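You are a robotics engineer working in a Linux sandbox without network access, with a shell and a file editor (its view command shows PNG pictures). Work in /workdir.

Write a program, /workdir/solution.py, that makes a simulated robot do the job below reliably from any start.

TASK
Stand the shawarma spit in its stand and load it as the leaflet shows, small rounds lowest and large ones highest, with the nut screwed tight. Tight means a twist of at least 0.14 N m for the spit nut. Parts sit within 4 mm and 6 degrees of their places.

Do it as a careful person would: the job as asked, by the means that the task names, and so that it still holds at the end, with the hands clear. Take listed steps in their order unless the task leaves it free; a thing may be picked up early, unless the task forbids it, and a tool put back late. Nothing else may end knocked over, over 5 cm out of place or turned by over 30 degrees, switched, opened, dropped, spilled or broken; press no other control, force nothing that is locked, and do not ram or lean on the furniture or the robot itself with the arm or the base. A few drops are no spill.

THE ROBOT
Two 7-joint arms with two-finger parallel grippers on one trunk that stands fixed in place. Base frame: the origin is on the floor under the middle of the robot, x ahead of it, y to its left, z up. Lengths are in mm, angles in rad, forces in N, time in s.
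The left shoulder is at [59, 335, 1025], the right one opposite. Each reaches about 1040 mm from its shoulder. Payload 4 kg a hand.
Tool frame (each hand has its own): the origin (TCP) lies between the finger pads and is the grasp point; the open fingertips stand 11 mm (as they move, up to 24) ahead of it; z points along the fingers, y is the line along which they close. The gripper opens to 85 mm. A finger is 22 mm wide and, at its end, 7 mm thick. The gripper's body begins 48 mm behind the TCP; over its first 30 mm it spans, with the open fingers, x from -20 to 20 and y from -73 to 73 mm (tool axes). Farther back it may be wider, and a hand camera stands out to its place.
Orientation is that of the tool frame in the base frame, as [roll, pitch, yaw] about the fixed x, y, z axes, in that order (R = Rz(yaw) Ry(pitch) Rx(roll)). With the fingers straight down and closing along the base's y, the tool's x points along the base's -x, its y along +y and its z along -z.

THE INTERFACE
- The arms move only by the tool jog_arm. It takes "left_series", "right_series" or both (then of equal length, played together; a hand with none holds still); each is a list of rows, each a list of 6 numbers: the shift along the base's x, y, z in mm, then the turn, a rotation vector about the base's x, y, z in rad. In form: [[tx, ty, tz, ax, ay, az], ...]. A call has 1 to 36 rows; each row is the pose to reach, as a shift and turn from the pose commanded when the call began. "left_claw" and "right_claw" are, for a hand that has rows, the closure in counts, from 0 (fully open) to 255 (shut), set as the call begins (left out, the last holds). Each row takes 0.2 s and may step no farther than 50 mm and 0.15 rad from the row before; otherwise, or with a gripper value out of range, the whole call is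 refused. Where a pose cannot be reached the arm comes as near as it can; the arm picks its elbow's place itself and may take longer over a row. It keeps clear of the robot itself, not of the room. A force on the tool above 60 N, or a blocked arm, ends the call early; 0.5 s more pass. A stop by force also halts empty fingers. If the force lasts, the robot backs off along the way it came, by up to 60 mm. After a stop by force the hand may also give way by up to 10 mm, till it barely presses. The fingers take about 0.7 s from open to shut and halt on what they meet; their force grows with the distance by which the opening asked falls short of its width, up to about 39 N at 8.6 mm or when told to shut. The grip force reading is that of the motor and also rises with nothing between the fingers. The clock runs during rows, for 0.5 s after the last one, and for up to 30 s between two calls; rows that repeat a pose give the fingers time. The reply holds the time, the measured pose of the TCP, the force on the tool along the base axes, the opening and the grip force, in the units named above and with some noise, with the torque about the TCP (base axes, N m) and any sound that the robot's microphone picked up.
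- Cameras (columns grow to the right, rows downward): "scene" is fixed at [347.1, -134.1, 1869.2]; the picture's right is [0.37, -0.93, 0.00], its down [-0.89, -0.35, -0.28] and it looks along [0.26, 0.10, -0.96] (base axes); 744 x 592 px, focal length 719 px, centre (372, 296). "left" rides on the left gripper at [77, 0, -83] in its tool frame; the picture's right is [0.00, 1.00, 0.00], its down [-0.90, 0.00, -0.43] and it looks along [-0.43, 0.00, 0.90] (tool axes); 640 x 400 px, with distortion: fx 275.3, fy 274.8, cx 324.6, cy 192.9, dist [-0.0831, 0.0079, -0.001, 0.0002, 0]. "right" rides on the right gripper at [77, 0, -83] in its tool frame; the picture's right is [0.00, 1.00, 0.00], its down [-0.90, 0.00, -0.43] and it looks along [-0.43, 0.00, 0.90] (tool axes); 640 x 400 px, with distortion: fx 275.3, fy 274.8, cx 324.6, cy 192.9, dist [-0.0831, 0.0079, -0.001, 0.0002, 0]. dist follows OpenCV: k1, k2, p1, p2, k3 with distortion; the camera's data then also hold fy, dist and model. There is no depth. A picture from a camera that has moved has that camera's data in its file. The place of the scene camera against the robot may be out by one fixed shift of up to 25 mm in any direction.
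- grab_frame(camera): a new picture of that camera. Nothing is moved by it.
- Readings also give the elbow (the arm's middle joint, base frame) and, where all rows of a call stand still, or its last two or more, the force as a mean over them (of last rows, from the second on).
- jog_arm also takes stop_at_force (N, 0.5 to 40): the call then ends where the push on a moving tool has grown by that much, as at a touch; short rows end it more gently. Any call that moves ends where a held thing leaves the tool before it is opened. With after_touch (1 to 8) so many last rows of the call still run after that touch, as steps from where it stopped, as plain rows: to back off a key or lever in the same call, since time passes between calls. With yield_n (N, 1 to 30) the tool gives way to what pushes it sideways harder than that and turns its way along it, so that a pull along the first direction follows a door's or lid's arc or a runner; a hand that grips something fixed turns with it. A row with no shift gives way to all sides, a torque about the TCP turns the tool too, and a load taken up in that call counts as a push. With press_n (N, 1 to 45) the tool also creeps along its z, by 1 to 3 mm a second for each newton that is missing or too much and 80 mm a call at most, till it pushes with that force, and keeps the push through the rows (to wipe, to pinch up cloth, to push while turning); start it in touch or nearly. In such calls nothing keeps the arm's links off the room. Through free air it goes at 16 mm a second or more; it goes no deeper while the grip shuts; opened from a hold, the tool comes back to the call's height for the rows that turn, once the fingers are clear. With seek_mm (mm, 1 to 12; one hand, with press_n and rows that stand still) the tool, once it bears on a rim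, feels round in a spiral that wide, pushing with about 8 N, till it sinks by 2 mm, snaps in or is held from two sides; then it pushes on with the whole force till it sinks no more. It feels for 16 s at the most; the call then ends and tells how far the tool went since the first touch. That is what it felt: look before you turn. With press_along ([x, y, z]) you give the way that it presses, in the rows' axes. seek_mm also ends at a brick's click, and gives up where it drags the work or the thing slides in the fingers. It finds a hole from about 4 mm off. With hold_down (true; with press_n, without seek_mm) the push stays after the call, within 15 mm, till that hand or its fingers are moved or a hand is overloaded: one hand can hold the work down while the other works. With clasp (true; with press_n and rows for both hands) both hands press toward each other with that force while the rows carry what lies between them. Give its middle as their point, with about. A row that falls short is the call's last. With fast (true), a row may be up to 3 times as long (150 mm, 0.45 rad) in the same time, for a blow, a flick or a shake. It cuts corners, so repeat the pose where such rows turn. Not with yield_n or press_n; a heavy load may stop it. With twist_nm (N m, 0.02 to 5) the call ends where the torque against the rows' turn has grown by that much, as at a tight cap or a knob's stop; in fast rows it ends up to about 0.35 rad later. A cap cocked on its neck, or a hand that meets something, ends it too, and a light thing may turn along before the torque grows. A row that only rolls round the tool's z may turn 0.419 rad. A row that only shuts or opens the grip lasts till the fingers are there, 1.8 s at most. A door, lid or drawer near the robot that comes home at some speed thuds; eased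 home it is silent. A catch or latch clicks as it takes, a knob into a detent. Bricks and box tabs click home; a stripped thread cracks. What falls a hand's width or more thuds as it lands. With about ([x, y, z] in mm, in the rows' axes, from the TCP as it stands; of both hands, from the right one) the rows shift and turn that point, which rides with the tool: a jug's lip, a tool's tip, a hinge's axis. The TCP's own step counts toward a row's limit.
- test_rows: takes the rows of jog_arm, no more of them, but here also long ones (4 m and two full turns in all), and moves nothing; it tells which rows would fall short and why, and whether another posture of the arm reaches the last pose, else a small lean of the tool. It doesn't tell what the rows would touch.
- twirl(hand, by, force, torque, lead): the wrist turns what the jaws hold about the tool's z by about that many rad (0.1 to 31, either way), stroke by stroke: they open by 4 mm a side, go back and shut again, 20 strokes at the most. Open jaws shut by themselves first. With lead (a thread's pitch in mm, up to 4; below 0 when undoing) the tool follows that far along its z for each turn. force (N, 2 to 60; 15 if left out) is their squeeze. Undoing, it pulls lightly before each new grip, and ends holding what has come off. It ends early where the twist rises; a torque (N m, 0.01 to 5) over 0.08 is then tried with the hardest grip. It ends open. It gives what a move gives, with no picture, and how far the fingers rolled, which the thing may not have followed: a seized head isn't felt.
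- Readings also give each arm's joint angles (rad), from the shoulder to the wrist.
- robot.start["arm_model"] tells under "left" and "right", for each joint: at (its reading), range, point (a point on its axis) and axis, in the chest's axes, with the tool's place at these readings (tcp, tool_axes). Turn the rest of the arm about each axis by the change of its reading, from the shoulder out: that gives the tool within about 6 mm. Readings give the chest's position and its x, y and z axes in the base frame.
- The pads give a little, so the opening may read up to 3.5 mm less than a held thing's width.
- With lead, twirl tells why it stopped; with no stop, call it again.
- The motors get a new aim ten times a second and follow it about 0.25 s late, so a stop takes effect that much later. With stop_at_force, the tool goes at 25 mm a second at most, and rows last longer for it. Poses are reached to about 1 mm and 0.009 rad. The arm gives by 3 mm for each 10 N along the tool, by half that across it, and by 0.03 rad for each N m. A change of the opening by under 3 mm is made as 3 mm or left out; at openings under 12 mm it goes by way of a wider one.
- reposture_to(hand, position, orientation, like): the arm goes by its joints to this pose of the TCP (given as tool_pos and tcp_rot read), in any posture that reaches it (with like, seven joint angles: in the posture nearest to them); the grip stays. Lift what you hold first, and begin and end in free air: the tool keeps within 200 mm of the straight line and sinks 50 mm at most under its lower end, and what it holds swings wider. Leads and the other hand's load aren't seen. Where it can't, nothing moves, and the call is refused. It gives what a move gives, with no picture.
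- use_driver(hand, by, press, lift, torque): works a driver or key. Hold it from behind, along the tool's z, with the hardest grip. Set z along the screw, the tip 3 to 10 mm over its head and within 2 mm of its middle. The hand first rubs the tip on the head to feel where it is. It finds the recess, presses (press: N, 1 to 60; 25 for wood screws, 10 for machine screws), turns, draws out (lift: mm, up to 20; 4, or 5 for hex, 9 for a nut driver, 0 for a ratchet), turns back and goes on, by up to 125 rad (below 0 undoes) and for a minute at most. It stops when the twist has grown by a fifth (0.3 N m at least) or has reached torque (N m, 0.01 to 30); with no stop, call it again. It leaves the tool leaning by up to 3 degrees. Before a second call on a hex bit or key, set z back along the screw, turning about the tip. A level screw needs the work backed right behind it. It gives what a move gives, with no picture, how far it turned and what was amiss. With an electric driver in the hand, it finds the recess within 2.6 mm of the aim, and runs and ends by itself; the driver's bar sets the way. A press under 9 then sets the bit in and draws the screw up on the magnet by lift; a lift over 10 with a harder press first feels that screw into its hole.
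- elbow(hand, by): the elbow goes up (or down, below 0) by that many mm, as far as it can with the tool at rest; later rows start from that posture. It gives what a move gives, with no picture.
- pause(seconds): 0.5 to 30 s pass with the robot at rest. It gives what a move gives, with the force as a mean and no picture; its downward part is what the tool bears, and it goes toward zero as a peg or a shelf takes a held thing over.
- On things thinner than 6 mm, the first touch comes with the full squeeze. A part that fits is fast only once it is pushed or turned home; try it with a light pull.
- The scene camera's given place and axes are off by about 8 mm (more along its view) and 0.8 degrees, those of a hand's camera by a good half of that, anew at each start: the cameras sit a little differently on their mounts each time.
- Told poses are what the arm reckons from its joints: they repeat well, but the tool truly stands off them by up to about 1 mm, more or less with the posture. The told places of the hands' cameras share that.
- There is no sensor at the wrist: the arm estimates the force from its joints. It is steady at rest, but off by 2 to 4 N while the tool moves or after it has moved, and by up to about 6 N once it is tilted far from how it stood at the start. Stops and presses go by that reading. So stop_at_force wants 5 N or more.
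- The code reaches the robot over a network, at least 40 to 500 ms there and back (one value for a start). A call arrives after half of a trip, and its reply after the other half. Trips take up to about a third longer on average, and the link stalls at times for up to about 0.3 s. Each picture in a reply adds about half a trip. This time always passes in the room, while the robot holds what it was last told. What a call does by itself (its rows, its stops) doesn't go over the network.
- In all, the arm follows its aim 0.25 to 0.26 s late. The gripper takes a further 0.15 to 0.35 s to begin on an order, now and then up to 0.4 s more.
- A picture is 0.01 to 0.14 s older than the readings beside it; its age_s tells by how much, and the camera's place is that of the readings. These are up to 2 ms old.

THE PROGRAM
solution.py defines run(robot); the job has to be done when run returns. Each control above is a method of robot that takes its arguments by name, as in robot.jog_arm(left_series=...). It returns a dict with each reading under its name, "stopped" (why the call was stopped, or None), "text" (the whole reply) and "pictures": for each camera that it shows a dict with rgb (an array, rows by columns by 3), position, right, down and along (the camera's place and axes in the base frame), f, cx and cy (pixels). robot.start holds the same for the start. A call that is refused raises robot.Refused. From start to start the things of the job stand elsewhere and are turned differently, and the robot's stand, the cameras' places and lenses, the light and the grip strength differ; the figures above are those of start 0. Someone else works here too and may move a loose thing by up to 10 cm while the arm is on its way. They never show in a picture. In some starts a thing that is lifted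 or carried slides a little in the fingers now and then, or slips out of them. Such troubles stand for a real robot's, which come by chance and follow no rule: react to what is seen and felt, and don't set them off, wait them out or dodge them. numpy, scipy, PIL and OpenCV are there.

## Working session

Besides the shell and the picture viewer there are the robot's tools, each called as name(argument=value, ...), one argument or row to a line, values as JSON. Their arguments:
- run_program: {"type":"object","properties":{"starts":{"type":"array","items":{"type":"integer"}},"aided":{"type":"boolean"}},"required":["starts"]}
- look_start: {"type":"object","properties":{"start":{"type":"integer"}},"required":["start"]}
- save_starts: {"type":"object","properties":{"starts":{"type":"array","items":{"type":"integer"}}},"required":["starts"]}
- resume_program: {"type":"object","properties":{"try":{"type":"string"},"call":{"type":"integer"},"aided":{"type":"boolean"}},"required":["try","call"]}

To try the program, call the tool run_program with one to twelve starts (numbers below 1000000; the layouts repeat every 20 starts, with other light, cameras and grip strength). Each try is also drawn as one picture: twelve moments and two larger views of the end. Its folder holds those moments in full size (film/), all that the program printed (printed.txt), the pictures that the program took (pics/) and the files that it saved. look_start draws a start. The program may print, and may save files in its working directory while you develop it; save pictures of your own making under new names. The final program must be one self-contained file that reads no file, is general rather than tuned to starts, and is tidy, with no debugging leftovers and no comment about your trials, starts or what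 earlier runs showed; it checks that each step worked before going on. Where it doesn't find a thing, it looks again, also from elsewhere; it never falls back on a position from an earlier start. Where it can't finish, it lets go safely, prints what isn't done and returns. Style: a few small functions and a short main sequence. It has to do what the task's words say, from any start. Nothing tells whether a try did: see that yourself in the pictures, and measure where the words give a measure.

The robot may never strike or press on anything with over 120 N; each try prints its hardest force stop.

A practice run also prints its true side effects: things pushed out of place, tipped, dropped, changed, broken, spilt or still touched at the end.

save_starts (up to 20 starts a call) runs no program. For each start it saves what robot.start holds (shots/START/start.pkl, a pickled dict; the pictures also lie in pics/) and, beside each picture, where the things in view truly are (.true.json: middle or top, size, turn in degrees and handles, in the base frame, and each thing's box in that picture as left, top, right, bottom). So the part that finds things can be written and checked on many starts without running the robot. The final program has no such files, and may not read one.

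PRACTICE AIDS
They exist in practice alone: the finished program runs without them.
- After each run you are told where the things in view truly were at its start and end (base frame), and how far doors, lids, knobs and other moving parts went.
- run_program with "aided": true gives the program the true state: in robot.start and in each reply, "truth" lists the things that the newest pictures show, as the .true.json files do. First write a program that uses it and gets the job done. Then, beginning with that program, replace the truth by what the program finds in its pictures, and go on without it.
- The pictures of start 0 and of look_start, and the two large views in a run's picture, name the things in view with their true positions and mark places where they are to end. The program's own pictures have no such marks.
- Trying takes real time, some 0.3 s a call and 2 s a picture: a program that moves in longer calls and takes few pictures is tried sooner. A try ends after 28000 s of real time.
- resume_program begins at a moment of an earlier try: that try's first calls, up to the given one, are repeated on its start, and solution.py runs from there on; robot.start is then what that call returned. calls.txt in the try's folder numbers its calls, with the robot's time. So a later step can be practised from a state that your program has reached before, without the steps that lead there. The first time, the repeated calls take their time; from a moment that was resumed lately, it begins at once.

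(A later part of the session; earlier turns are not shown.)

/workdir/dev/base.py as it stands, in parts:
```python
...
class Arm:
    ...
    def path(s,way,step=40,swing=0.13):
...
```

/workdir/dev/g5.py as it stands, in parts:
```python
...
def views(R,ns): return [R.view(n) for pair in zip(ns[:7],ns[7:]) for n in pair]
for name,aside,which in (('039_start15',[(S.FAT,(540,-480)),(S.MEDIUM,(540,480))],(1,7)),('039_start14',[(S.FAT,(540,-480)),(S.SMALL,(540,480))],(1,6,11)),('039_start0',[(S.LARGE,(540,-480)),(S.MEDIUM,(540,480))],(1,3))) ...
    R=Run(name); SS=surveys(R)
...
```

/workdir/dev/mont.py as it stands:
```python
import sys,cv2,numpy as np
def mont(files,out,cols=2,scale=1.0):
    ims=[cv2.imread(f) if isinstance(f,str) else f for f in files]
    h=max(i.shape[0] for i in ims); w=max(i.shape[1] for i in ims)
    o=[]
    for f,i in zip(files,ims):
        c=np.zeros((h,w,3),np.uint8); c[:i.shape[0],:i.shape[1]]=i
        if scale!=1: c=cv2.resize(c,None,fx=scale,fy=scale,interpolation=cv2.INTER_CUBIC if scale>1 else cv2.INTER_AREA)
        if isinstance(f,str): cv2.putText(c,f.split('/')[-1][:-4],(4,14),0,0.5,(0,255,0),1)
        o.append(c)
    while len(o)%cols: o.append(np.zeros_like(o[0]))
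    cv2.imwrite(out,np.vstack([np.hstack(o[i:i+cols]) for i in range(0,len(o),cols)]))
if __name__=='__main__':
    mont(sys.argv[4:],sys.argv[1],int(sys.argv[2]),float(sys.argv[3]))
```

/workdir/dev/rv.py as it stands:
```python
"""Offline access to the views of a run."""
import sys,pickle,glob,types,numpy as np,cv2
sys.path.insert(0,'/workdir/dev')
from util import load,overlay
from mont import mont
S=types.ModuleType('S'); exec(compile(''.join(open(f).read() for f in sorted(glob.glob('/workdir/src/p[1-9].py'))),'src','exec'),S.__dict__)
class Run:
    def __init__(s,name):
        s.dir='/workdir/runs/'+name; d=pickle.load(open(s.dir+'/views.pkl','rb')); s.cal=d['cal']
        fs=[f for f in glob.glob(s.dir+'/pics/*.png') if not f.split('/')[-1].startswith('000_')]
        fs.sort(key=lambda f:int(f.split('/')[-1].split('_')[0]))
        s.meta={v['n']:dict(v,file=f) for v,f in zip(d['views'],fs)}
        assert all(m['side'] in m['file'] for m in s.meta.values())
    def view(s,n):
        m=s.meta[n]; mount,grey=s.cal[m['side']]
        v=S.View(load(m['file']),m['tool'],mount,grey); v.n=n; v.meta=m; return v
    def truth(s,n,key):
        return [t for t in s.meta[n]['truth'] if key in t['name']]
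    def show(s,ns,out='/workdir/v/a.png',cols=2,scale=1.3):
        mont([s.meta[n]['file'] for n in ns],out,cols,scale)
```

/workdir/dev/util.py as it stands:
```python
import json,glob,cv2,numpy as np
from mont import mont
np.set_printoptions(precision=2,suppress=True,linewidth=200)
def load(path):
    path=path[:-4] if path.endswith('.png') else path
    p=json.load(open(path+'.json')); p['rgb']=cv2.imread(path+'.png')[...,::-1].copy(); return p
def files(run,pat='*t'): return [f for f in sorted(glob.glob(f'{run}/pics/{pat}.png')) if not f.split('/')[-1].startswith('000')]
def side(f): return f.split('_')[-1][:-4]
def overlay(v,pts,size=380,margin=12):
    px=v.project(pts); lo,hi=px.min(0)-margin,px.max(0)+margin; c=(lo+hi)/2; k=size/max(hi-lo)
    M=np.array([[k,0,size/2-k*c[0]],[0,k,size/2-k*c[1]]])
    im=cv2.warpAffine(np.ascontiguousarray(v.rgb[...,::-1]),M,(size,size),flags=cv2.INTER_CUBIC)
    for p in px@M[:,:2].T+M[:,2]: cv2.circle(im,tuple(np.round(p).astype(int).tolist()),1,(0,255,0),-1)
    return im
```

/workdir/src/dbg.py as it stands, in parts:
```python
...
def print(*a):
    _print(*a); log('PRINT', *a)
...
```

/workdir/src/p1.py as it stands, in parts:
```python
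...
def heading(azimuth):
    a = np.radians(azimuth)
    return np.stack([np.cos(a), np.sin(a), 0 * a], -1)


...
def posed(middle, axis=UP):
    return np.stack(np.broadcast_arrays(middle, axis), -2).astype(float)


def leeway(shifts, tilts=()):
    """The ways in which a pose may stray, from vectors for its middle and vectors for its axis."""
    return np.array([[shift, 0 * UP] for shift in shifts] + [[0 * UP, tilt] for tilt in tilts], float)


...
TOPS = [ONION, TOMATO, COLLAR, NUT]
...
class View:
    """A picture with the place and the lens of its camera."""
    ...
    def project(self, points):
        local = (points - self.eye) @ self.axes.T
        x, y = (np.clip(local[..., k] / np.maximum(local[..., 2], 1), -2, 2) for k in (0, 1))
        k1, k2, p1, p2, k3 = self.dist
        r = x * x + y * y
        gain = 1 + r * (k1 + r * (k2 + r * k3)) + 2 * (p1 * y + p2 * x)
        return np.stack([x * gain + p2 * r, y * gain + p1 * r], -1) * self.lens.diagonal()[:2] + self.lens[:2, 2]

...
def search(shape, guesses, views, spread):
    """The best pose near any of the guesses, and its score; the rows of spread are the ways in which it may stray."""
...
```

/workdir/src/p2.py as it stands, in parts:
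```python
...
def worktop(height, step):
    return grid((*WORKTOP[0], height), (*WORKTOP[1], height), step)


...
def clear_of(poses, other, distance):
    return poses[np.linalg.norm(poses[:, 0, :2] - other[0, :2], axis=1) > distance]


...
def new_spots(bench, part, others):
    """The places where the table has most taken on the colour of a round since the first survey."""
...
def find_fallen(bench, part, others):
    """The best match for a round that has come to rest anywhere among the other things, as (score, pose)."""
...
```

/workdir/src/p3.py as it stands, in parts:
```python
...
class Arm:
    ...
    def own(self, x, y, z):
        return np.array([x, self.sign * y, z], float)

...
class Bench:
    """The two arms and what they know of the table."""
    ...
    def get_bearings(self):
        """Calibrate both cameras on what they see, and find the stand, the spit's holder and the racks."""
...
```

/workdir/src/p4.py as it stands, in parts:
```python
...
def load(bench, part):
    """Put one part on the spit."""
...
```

run_program(
  starts=[208,209,210,211,212,213,214,215],
)

```text
start 208: the program ran to its end; ended at 1282 s after 701 calls; force stops 0; side effects: none; picture: runs/040_start208/film.png
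truly, at the start (base frame, mm): shawarma spit middle [625.0, 170.0, 877.0], turned -90.0 degrees; foot plate middle [760.0, -194.0, 787.0], turned 90.0 degrees; small chicken round middle [760.0, 286.0, 789.0], turned 90.0 degrees; small chicken round middle [760.0, -286.0, 789.0], turned 90.0 degrees; fat round middle [760.0, 194.0, 794.0], turned 90.0 degrees; medium chicken round middle [760.0, 240.0, 799.0], turned 180.0 degrees; medium chicken round middle [760.0, -148.0, 799.0], turned 180.0 degrees; medium chicken round middle [760.0, -378.0, 799.0], turned 180.0 degrees; fat round middle [760.0, -332.0, 794.0], turned 90.0 degrees; large chicken round middle [760.0, 332.0, 809.0], turned 90.0 degrees; large chicken round middle [760.0, 148.0, 809.0], turned 90.0 degrees; large chicken round middle [760.0, -240.0, 809.0], turned 90.0 degrees; onion half middle [631.0, -171.0, 750.0], turned -71.0 degrees; cored tomato middle [532.0, -168.0, 757.0], turned -81.0 degrees; top collar middle [558.0, -323.0, 746.0], turned -127.0 degrees; spit nut middle [511.0, 256.0, 747.0], turned -62.0 degrees
truly, at the end (base frame, mm): shawarma spit middle [690.0, 0.0, 877.0], turned -93.0 degrees; small chicken round middle [689.0, 1.0, 793.0], turned -92.0 degrees; medium chicken round middle [689.0, 1.0, 835.0], turned -97.0 degrees; medium chicken round middle [689.0, -1.0, 849.0], turned -39.0 degrees; medium chicken round middle [689.0, -1.0, 863.0], turned -40.0 degrees; fat round middle [689.0, -1.0, 821.0], turned -44.0 degrees; large chicken round middle [689.0, 1.0, 919.0], turned -93.0 degrees; large chicken round middle [689.0, 0.0, 905.0], turned -95.0 degrees; large chicken round middle [689.0, 0.0, 891.0], turned -41.0 degrees; onion half middle [690.0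, 1.0, 936.0], turned -48.0 degrees; cored tomato middle [691.0, 1.0, 963.0], turned -59.0 degrees; top collar middle [689.0, 0.0, 986.0], turned -105.0 degrees; spit nut middle [690.0, 0.0, 1001.0], turned -136.0 degrees
the spit nut is not to be seen

start 209: the program ran to its end; ended at 1518 s after 688 calls; force stops 0; side effects: none; picture: runs/040_start209/film.png
truly, at the start (base frame, mm): shawarma spit middle [625.0, 170.0, 877.0], turned -90.0 degrees; foot plate middle [760.0, -194.0, 787.0], turned 90.0 degrees; small chicken round middle [760.0, 286.0, 789.0], turned 90.0 degrees; small chicken round middle [760.0, -286.0, 789.0], turned 90.0 degrees; fat round middle [760.0, 194.0, 794.0], turned 90.0 degrees; medium chicken round middle [760.0, 240.0, 799.0], turned 180.0 degrees; medium chicken round middle [760.0, -148.0, 799.0], turned 180.0 degrees; medium chicken round middle [760.0, -378.0, 799.0], turned 180.0 degrees; fat round middle [760.0, -332.0, 794.0], turned 90.0 degrees; large chicken round middle [760.0, 332.0, 809.0], turned 90.0 degrees; large chicken round middle [760.0, 148.0, 809.0], turned 90.0 degrees; large chicken round middle [760.0, -240.0, 809.0], turned 90.0 degrees; onion half middle [584.0, -99.0, 750.0], turned -64.0 degrees; cored tomato middle [639.0, -241.0, 757.0], turned -109.0 degrees; top collar middle [630.0, -352.0, 746.0], turned -121.0 degrees; spit nut middle [556.0, 190.0, 747.0], turned -105.0 degrees
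truly, at the end (base frame, mm): shawarma spit middle [690.0, 0.0, 877.0], turned -90.0 degrees; small chicken round middle [690.0, 0.0, 793.0], turned -95.0 degrees; small chicken round middle [689.0, 1.0, 807.0], turned -35.0 degrees; medium chicken round middle [690.0, 0.0, 835.0], turned -89.0 degrees; medium chicken round middle [689.0, -1.0, 849.0], turned -36.0 degrees; medium chicken round middle [688.0, 0.0, 863.0], turned -36.0 degrees; fat round middle [689.0, 1.0, 821.0], turned -36.0 degrees; large chicken round middle [690.0, 0.0, 919.0], turned -90.0 degrees; large chicken round middle [689.0, 1.0, 905.0], turned -93.0 degrees; large chicken round middle [689.0, -1.0, 891.0], turned -37.0 degrees; onion half middle [691.0, 1.0, 936.0], turned -38.0 degrees; cored tomato middle [553.0, -302.0, 768.0], turned -135.0 degrees; top collar middle [630.0, -352.0, 746.0], turned -121.0 degrees; spit nut middle [556.0, 190.0, 747.0], turned -105.0 degrees
the tomato slipped out of the fingers
there is no room to grip the tomato
there is no room to grip the tomato
there is no room to grip the tomato
there is no room to grip the tomato
there is no room to grip the tomato
there is no room to grip the tomato
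there is no room to grip the tomato
there is no room to grip the tomato
giving up - not done: tomato, top collar, spit nut, tightening the nut

start 210: the program ran to its end; ended at 1176 s after 653 calls; force stops 0; side effects: none; picture: runs/040_start210/film.png
truly, at the start (base frame, mm): shawarma spit middle [625.0, 170.0, 877.0], turned -90.0 degrees; foot plate middle [760.0, -194.0, 787.0], turned 90.0 degrees; small chicken round middle [760.0, 286.0, 789.0], turned 90.0 degrees; small chicken round middle [760.0, -286.0, 789.0], turned 90.0 degrees; fat round middle [760.0, 194.0, 794.0], turned 90.0 degrees; medium chicken round middle [760.0, 240.0, 799.0], turned 180.0 degrees; medium chicken round middle [760.0, -148.0, 799.0], turned 180.0 degrees; medium chicken round middle [760.0, -378.0, 799.0], turned 180.0 degrees; fat round middle [760.0, -332.0, 794.0], turned 90.0 degrees; large chicken round middle [760.0, 332.0, 809.0], turned 90.0 degrees; large chicken round middle [760.0, 148.0, 809.0], turned 90.0 degrees; large chicken round middle [760.0, -240.0, 809.0], turned 90.0 degrees; onion half middle [579.0, -142.0, 750.0], turned -126.0 degrees; cored tomato middle [628.0, -270.0, 757.0], turned -96.0 degrees; top collar middle [643.0, -354.0, 746.0], turned -121.0 degrees; spit nut middle [538.0, 272.0, 747.0], turned -115.0 degrees
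truly, at the end (base frame, mm): shawarma spit middle [690.0, 0.0, 877.0], turned -93.0 degrees; small chicken round middle [689.0, 1.0, 807.0], turned -98.0 degrees; small chicken round middle [689.0, 0.0, 793.0], turned -30.0 degrees; medium chicken round middle [689.0, 0.0, 835.0], turned -103.0 degrees; medium chicken round middle [690.0, 0.0, 863.0], turned -38.0 degrees; medium chicken round middle [689.0, 0.0, 849.0], turned -36.0 degrees; fat round middle [689.0, -1.0, 821.0], turned -35.0 degrees; large chicken round middle [690.0, -2.0, 919.0], turned -100.0 degrees; large chicken round middle [689.0, 0.0, 905.0], turned -98.0 degrees; large chicken round middle [689.0, -1.0, 891.0], turned -43.0 degrees; onion half middle [691.0, 0.0, 936.0], turned -112.0 degrees; cored tomato middle [691.0, 0.0, 963.0], turned -73.0 degrees; top collar middle [690.0, 0.0, 986.0], turned -99.0 degrees; spit nut middle [690.0, 0.0, 1001.0], turned -146.0 degrees

start 211: the program ran to its end; ended at 1445 s after 763 calls; force stops 0; side effects: none; picture: runs/040_start211/film.png
truly, at the start (base frame, mm): shawarma spit middle [625.0, 170.0, 877.0], turned -90.0 degrees; foot plate middle [760.0, -194.0, 787.0], turned 90.0 degrees; small chicken round middle [760.0, 286.0, 789.0], turned 90.0 degrees; small chicken round middle [760.0, -286.0, 789.0], turned 90.0 degrees; fat round middle [760.0, 194.0, 794.0], turned 90.0 degrees; medium chicken round middle [760.0, 240.0, 799.0], turned -180.0 degrees; medium chicken round middle [760.0, -148.0, 799.0], turned -180.0 degrees; medium chicken round middle [760.0, -378.0, 799.0], turned -180.0 degrees; fat round middle [760.0, -332.0, 794.0], turned 90.0 degrees; large chicken round middle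 [760.0, 332.0, 809.0], turned 90.0 degrees; large chicken round middle [760.0, 148.0, 809.0], turned 90.0 degrees; large chicken round middle [760.0, -240.0, 809.0], turned 90.0 degrees; onion half middle [508.0, -50.0, 750.0], turned -83.0 degrees; cored tomato middle [540.0, -136.0, 757.0], turned -94.0 degrees; top collar middle [560.0, -275.0, 746.0], turned -109.0 degrees; spit nut middle [535.0, 287.0, 747.0], turned -91.0 degrees
truly, at the end (base frame, mm): shawarma spit middle [690.0, 0.0, 877.0], turned -93.0 degrees; small chicken round middle [690.0, 1.0, 793.0], turned -90.0 degrees; small chicken round middle [689.0, 0.0, 807.0], turned -37.0 degrees; medium chicken round middle [689.0, -1.0, 835.0], turned -94.0 degrees; medium chicken round middle [689.0, 0.0, 849.0], turned -37.0 degrees; medium chicken round middle [689.0, -1.0, 863.0], turned -38.0 degrees; fat round middle [689.0, 1.0, 821.0], turned -38.0 degrees; large chicken round middle [689.0, 0.0, 919.0], turned -85.0 degrees; large chicken round middle [690.0, 1.0, 905.0], turned -82.0 degrees; large chicken round middle [690.0, 0.0, 891.0], turned -18.0 degrees; onion half middle [690.0, 0.0, 936.0], turned -62.0 degrees; cored tomato middle [691.0, 0.0, 963.0], turned -75.0 degrees; top collar middle [690.0, 0.0, 986.0], turned -88.0 degrees; spit nut middle [690.0, 0.0, 1001.0], turned -119.0 degrees
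the large round slipped out of the fingers
the large round slipped out of the fingers

start 212: the program ran to its end; ended at 1125 s after 651 calls; force stops 0; side effects: none; picture: runs/040_start212/film.png
truly, at the start (base frame, mm): shawarma spit middle [625.0, 170.0, 877.0], turned -90.0 degrees; foot plate middle [760.0, -194.0, 787.0], turned 90.0 degrees; small chicken round middle [760.0, 286.0, 789.0], turned 90.0 degrees; small chicken round middle [760.0, -286.0, 789.0], turned 90.0 degrees; fat round middle [760.0, 194.0, 794.0], turned 90.0 degrees; medium chicken round middle [760.0, 240.0, 799.0], turned 180.0 degrees; medium chicken round middle [760.0, -148.0, 799.0], turned 180.0 degrees; medium chicken round middle [760.0, -378.0, 799.0], turned 180.0 degrees; fat round middle [760.0, -332.0, 794.0], turned 90.0 degrees; large chicken round middle [760.0, 332.0, 809.0], turned 90.0 degrees; large chicken round middle [760.0, 148.0, 809.0], turned 90.0 degrees; large chicken round middle [760.0, -240.0, 809.0], turned 90.0 degrees; onion half middle [625.0, -141.0, 750.0], turned -63.0 degrees; cored tomato middle [513.0, -129.0, 757.0], turned -101.0 degrees; top collar middle [538.0, -360.0, 746.0], turned -128.0 degrees; spit nut middle [488.0, 250.0, 747.0], turned -94.0 degrees
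truly, at the end (base frame, mm): shawarma spit middle [690.0, 0.0, 877.0], turned -93.0 degrees; foot plate middle [690.0, 0.0, 783.0], turned -47.0 degrees; small chicken round middle [690.0, 0.0, 793.0], turned -90.0 degrees; small chicken round middle [689.0, 0.0, 807.0], turned -40.0 degrees; medium chicken round middle [689.0, 0.0, 835.0], turned -100.0 degrees; medium chicken round middle [689.0, -1.0, 849.0], turned -40.0 degrees; medium chicken round middle [689.0, -1.0, 863.0], turned -39.0 degrees; fat round middle [689.0, 0.0, 821.0], turned -38.0 degrees; large chicken round middle [689.0, 1.0, 919.0], turned -96.0 degrees; large chicken round middle [689.0, 1.0, 905.0], turned -96.0 degrees; large chicken round middle [690.0, -1.0, 891.0], turned -41.0 degrees; onion half middle [690.0, 0.0, 936.0], turned -41.0 degrees; cored tomato middle [691.0, 1.0, 963.0], turned -79.0 degrees; top collar middle [690.0, 0.0, 986.0], turned -105.0 degrees; spit nut middle [690.0, 0.0, 1001.0], turned -111.0 degrees

start 213: the program ran to its end; ended at 1300 s after 662 calls; force stops 0; side effects: none; picture: runs/040_start213/film.png
truly, at the start (base frame, mm): shawarma spit middle [625.0, 170.0, 877.0], turned -90.0 degrees; foot plate middle [760.0, -194.0, 787.0], turned 90.0 degrees; small chicken round middle [760.0, 286.0, 789.0], turned 90.0 degrees; small chicken round middle [760.0, -286.0, 789.0], turned 90.0 degrees; fat round middle [760.0, 194.0, 794.0], turned 90.0 degrees; medium chicken round middle [760.0, 240.0, 799.0], turned 180.0 degrees; medium chicken round middle [760.0, -148.0, 799.0], turned 180.0 degrees; medium chicken round middle [760.0, -378.0, 799.0], turned 180.0 degrees; fat round middle [760.0, -332.0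, 794.0], turned 90.0 degrees; large chicken round middle [760.0, 332.0, 809.0], turned 90.0 degrees; large chicken round middle [760.0, 148.0, 809.0], turned 90.0 degrees; large chicken round middle [760.0, -240.0, 809.0], turned 90.0 degrees; onion half middle [568.0, -37.0, 750.0], turned -103.0 degrees; cored tomato middle [547.0, -147.0, 757.0], turned -112.0 degrees; top collar middle [638.0, -240.0, 746.0], turned -98.0 degrees; spit nut middle [506.0, 241.0, 747.0], turned -55.0 degrees
truly, at the end (base frame, mm): shawarma spit middle [690.0, 0.0, 877.0], turned -93.0 degrees; small chicken round middle [689.0, 1.0, 793.0], turned -98.0 degrees; small chicken round middle [689.0, 0.0, 807.0], turned -38.0 degrees; medium chicken round middle [689.0, 1.0, 835.0], turned -96.0 degrees; medium chicken round middle [689.0, -1.0, 849.0], turned -39.0 degrees; medium chicken round middle [689.0, 0.0, 863.0], turned -38.0 degrees; fat round middle [689.0, 0.0, 821.0], turned -35.0 degrees; large chicken round middle [689.0, 1.0, 905.0], turned -100.0 degrees; large chicken round middle [690.0, 0.0, 919.0], turned -96.0 degrees; large chicken round middle [690.0, -1.0, 891.0], turned -39.0 degrees; onion half middle [689.0, 0.0, 936.0], turned -81.0 degrees; cored tomato middle [691.0, 1.0, 963.0], turned -92.0 degrees; top collar middle [690.0, 0.0, 986.0], turned -73.0 degrees; spit nut middle [690.0, 0.0, 1001.0], turned -66.0 degrees

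start 214: the program ran to its end; ended at 1120 s after 652 calls; force stops 0; side effects: none; picture: runs/040_start214/film.png
truly, at the start (base frame, mm): shawarma spit middle [625.0, 170.0, 877.0], turned -90.0 degrees; foot plate middle [760.0, -194.0, 787.0], turned 90.0 degrees; small chicken round middle [760.0, 286.0, 789.0], turned 90.0 degrees; small chicken round middle [760.0, -286.0, 789.0], turned 90.0 degrees; fat round middle [760.0, 194.0, 794.0], turned 90.0 degrees; medium chicken round middle [760.0, 240.0, 799.0], turned -180.0 degrees; medium chicken round middle [760.0, -148.0, 799.0], turned -180.0 degrees; medium chicken round middle [760.0, -378.0, 799.0], turned -180.0 degrees; fat round middle [760.0, -332.0, 794.0], turned 90.0 degrees; large chicken round middle [760.0, 332.0, 809.0], turned 90.0 degrees; large chicken round middle [760.0, 148.0, 809.0], turned 90.0 degrees; large chicken round middle [760.0, -240.0, 809.0], turned 90.0 degrees; onion half middle [566.0, -52.0, 750.0], turned -90.0 degrees; cored tomato middle [503.0, -218.0, 757.0], turned -105.0 degrees; top collar middle [641.0, -207.0, 746.0], turned -83.0 degrees; spit nut middle [549.0, 228.0, 747.0], turned -54.0 degrees
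truly, at the end (base frame, mm): shawarma spit middle [690.0, 0.0, 877.0], turned -93.0 degrees; small chicken round middle [690.0, 1.0, 793.0], turned -91.0 degrees; small chicken round middle [689.0, -1.0, 807.0], turned -45.0 degrees; medium chicken round middle [689.0, 1.0, 835.0], turned -96.0 degrees; medium chicken round middle [689.0, -1.0, 849.0], turned -39.0 degrees; medium chicken round middle [689.0, -1.0, 863.0], turned -39.0 degrees; fat round middle [689.0, 0.0, 821.0], turned -42.0 degrees; large chicken round middle [689.0, 0.0, 919.0], turned -105.0 degrees; large chicken round middle [689.0, 1.0, 905.0], turned -101.0 degrees; large chicken round middle [689.0, -1.0, 891.0], turned -40.0 degrees; onion half middle [690.0, 1.0, 936.0], turned -68.0 degrees; cored tomato middle [690.0, 1.0, 963.0], turned -98.0 degrees; top collar middle [690.0, 0.0, 986.0], turned -62.0 degrees; spit nut middle [690.0, 0.0, 1001.0], turned -84.0 degrees

start 215: the program ran to its end; ended at 1883 s after 843 calls; force stops 0; side effects: none; picture: runs/040_start215/film.png
truly, at the start (base frame, mm): shawarma spit middle [625.0, 170.0, 877.0], turned -90.0 degrees; foot plate middle [760.0, -194.0, 787.0], turned 90.0 degrees; small chicken round middle [760.0, 286.0, 789.0], turned 90.0 degrees; small chicken round middle [760.0, -286.0, 789.0], turned 90.0 degrees; fat round middle [760.0, 194.0, 794.0], turned 90.0 degrees; medium chicken round middle [760.0, 240.0, 799.0], turned 180.0 degrees; medium chicken round middle [760.0, -148.0, 799.0], turned 180.0 degrees; medium chicken round middle [760.0, -378.0, 799.0], turned 180.0 degrees; fat round middle [760.0, -332.0, 794.0], turned 90.0 degrees; large chicken round middle [760.0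, 332.0, 809.0], turned 90.0 degrees; large chicken round middle [760.0, 148.0, 809.0], turned 90.0 degrees; large chicken round middle [760.0, -240.0, 809.0], turned 90.0 degrees; onion half middle [613.0, -159.0, 750.0], turned -53.0 degrees; cored tomato middle [487.0, -117.0, 757.0], turned -90.0 degrees; top collar middle [527.0, -244.0, 746.0], turned -88.0 degrees; spit nut middle [508.0, 262.0, 747.0], turned -79.0 degrees
truly, at the end (base frame, mm): shawarma spit middle [690.0, 0.0, 877.0], turned -93.0 degrees; small chicken round middle [689.0, 0.0, 793.0], turned -97.0 degrees; small chicken round middle [689.0, 0.0, 807.0], turned -38.0 degrees; medium chicken round middle [689.0, 0.0, 849.0], turned -87.0 degrees; medium chicken round middle [689.0, -1.0, 863.0], turned -39.0 degrees; medium chicken round middle [689.0, 0.0, 835.0], turned -57.0 degrees; fat round middle [688.0, 0.0, 821.0], turned -39.0 degrees; large chicken round middle [689.0, 0.0, 905.0], turned -95.0 degrees; large chicken round middle [689.0, 1.0, 919.0], turned -98.0 degrees; large chicken round middle [690.0, -1.0, 891.0], turned -39.0 degrees; onion half middle [690.0, 1.0, 936.0], turned -7.0 degrees; cored tomato middle [690.0, 1.0, 963.0], turned -52.0 degrees; top collar middle [690.0, 0.0, 986.0], turned -37.0 degrees; spit nut middle [690.0, 0.0, 1001.0], turned -92.0 degrees
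the medium round slipped out of the fingers
the medium round slipped out of the fingers
the fingers missed the onion half
the top collar slipped out of the fingers
```

```bash
cd /workdir && cp solution.py dev/final_040.py && rm -rf src_bak_040 && cp -r src src_bak_040 && ls runs/040_start209 && ls runs/040_start209/pics | tail -5 && wc -l runs/040_start209/calls.txt && grep -n 'slip\|thud\|left the' runs/040_start209/calls.txt | head; tail -3 runs/040_start209/calls.txt | cut -c1-300
```

```text
calls.txt
film
film.png
pics
printed.txt
solution.py
740_right.png
742_right.json
742_right.png
744_right.json
744_right.png
688 runs/040_start209/calls.txt
686 1510.8 s grab_frame
687 1513.0 s jog_arm
688 1517.6 s reposture_to
```

View /workdir/runs/040_start209/film.png

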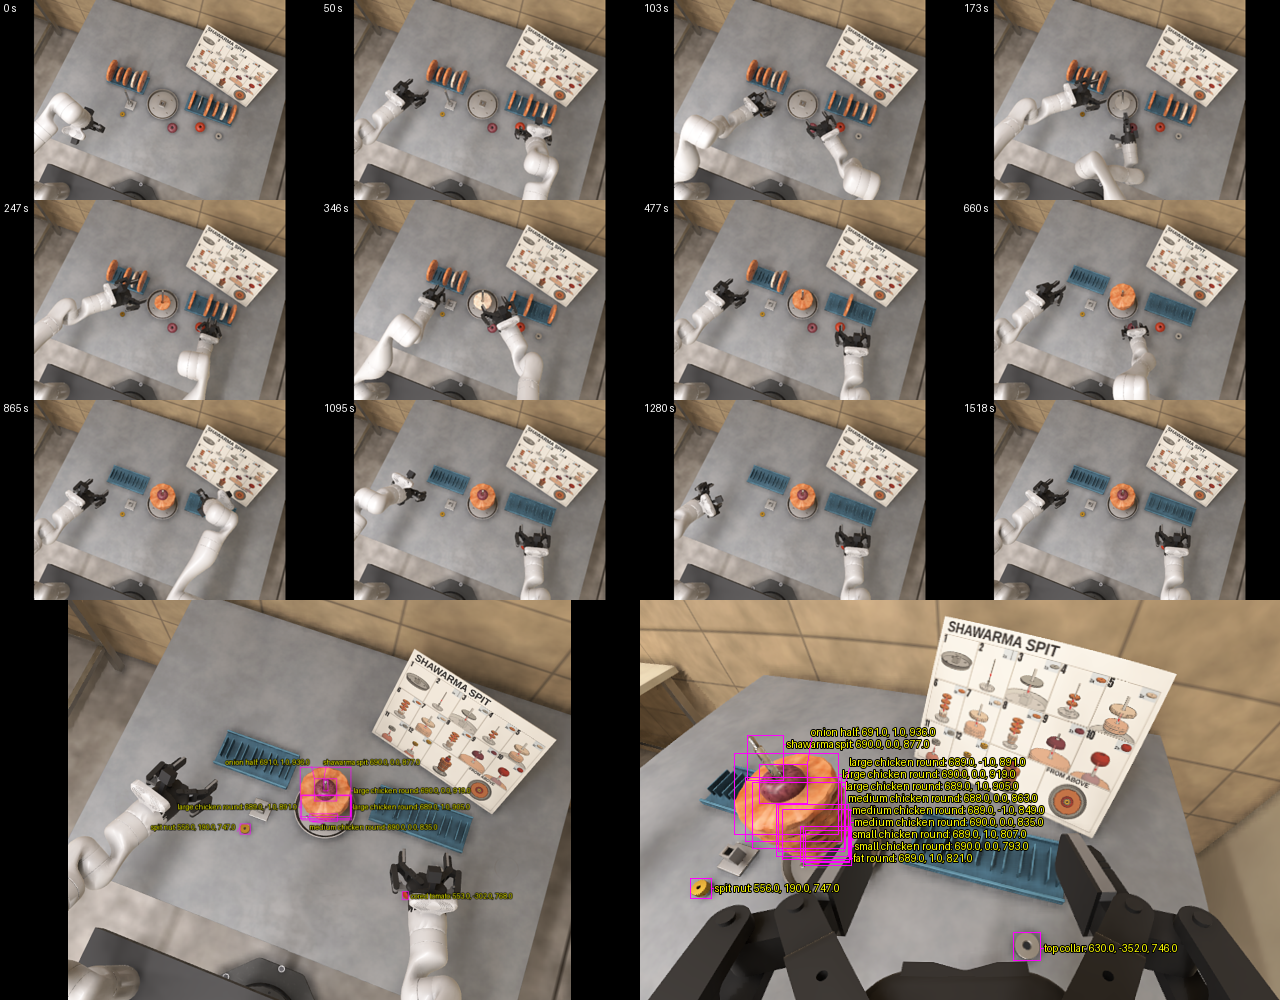

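```bash
cd /workdir && cat >> dev/rv.py <<'EOF'
class Rob: start={}
class Final:
    """Surveys of a run of the final build, rebuilt from its pictures."""
    def __init__(s,name):
        s.dir='/workdir/runs/'+name
        fs=[f for f in glob.glob(s.dir+'/pics/*.png') if not f.split('/')[-1].startswith('000_')]
        s.fs=sorted(fs,key=lambda f:int(f.split('/')[-1].split('_')[0]))
        sides=''.join('l' if 'left' in f.split('/')[-1] else 'r' for f in s.fs)
        import re
        s.starts=[m.start() for m in re.finditer('l{7}r{7}',sides)]
        s.b=b=S.Bench(Rob()); s.off={}
        for arm,fs in zip(b.arms,(s.fs[:7],s.fs[7:14])):
            ps=[load(f) for f in fs]
            s.off[arm.side]=np.mean([s.ax(p)@(arm.own(*st[0])-p['position']) for p,st in zip(ps,S.SURVEY)],0)
        sets=[s.raw(a,s.fs[7*i:7*i+7]) for i,a in enumerate(b.arms)]
        for a in b.arms: a.go=lambda *x,**k:None; a.reply={a.side+'_tcp_rot':[0,0,0]}
        def survey():
            b.views=[v for pair in zip(*sets) for v in pair]; return sets
        b.survey=survey; b.get_bearings()
    def ax(s,p): return np.array([p['right'],p['down'],p['along']])
    def raw(s,arm,fs):
        return [S.View(p,np.array(p['position'])+s.off[arm.side]@s.ax(p),arm.mount,arm.grey) for p in map(load,fs)]
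    def at(s,k):
        i=s.starts[k]; sets=[s.raw(a,s.fs[i+7*j:i+7*j+7]) for j,a in enumerate(s.b.arms)]
        s.b.views=[v for pair in zip(*sets) for v in pair]; return s.b
EOF
cat > dev/g6.py <<'EOF'
import sys,re,time,glob; sys.path.insert(0,'dev')
from rv import *
np.set_printoptions(precision=2,suppress=True,linewidth=200)
def edge(b,part):
    spots=S.new_spots(b,part,[])
    xy=np.unique(spots[:,:2],axis=0)
    g=S.posed(np.c_[xy,np.full(len(xy),b.table+part.radius)][:,None],S.heading(np.arange(0,180,12))).reshape(-1,2,3)
    t=time.time(); r=S.search(part,g,b.views,S.leeway(2*S.FLAT,0.1*S.FLAT)); return len(g),r[0].ravel(),round(r[1],2),round(time.time()-t,1)
def flat(b,part):
    g=S.clear_of(S.posed(S.worktop(b.table+part.height/2,4)),b.holder,35)
    r=S.search(part,g,b.views,S.leeway(2*S.FLAT)); return r[0][0],round(r[1],2)
def crops(b,p,out):
    T=[]
    for v in b.views:
        u=v.project(np.array(p,float))
        if (u>30).all() and u[0]<610 and u[1]<370: x,y=u.astype(int); T.append(cv2.resize(v.rgb[y-30:y+30,x-30:x+30],None,fx=3,fy=3,interpolation=cv2.INTER_CUBIC))
    return np.hstack((T+[0*T[0]]*7)[:7])
rows=[]
F=Final('040_start209'); b=F.at(1); b.loaded=S.ROUNDS+S.TOPS[:1]
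print('tomato',flat(b,S.TOMATO),edge(b,S.TOMATO),S.find_fallen(b,S.TOMATO,[])); rows.append(crops(b,[553,-302,768],0))
print('collar',flat(b,S.COLLAR),edge(b,S.COLLAR))
F=Final('039_start17'); b=F.at(len(F.starts)-2); b.loaded=S.ROUNDS+S.TOPS[:3]
print('nut',flat(b,S.NUT),edge(b,S.NUT),S.find_fallen(b,S.NUT,[])); rows.append(crops(b,[630,404,754],0))
b=F.at(3); print('tomato flat',flat(b,S.TOMATO),edge(b,S.TOMATO))
b=F.at(4); print('collar flat',flat(b,S.COLLAR),edge(b,S.COLLAR))
b=F.at(2); print('onion flat',flat(b,S.ONION),edge(b,S.ONION))
F=Final('039_start14'); b=F.at(len(F.starts)-1); print('nut flat',flat(b,S.NUT),edge(b,S.NUT))
cv2.imwrite('v/a.png',np.vstack(rows)[...,::-1])
EOF
time python3 dev/g6.py
```

```text
tomato (array([ 553.09, -305.42,  757.1 ]), np.float64(0.28)) (41565, array([ 553.9 , -303.57,  766.6 ,    0.7 ,    0.71,    0.  ]), np.float64(0.58), 2.0) (np.float64(0.7685067133913812), array([[ 553.79, -303.09,  770.97],
       [   0.71,    0.7 ,    0.03]]))
collar (array([ 630.95, -354.43,  746.1 ]), np.float64(0.6)) (33015, array([ 862.68, -428.15,  757.6 ,    0.99,   -0.17,    0.  ]), np.float64(0.41), 1.9)
nut (array([626.39, 404.68, 747.8 ]), np.float64(0.19)) (37680, array([627.81, 403.79, 753.6 ,   0.99,   0.12,   0.  ]), np.float64(0.25), 2.0) (np.float64(0.2910286447113328), array([[625.94, 400.41, 762.25],
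       [ -0.86,  -0.03,  -0.51]]))
tomato flat (array([ 549.3 , -170.28,  757.3 ]), np.float64(0.67)) (38385, array([ 550.98, -165.15,  766.8 ,    0.19,    0.98,    0.  ]), np.float64(0.55), 2.1)
collar flat (array([ 514.9, -257.7,  746.3]), np.float64(0.58)) (33870, array([ 957.92, -327.38,  757.8 ,   -0.9 ,    0.44,    0.  ]), np.float64(0.38), 1.9)
onion flat (array([501.06, -28.42, 750.3 ]), np.float64(0.85)) (48885, array([501.35, -25.3 , 767.3 ,  -0.17,   0.99,   0.  ]), np.float64(0.34), 2.3)
nut flat (array([479.79, 209.45, 747.59]), np.float64(0.45)) (39135, array([479.29, 211.88, 753.39,   0.67,   0.75,   0.  ]), np.float64(0.28), 2.0)
real	2m2.965s
user	1m58.968s
sys	0m2.089s
```

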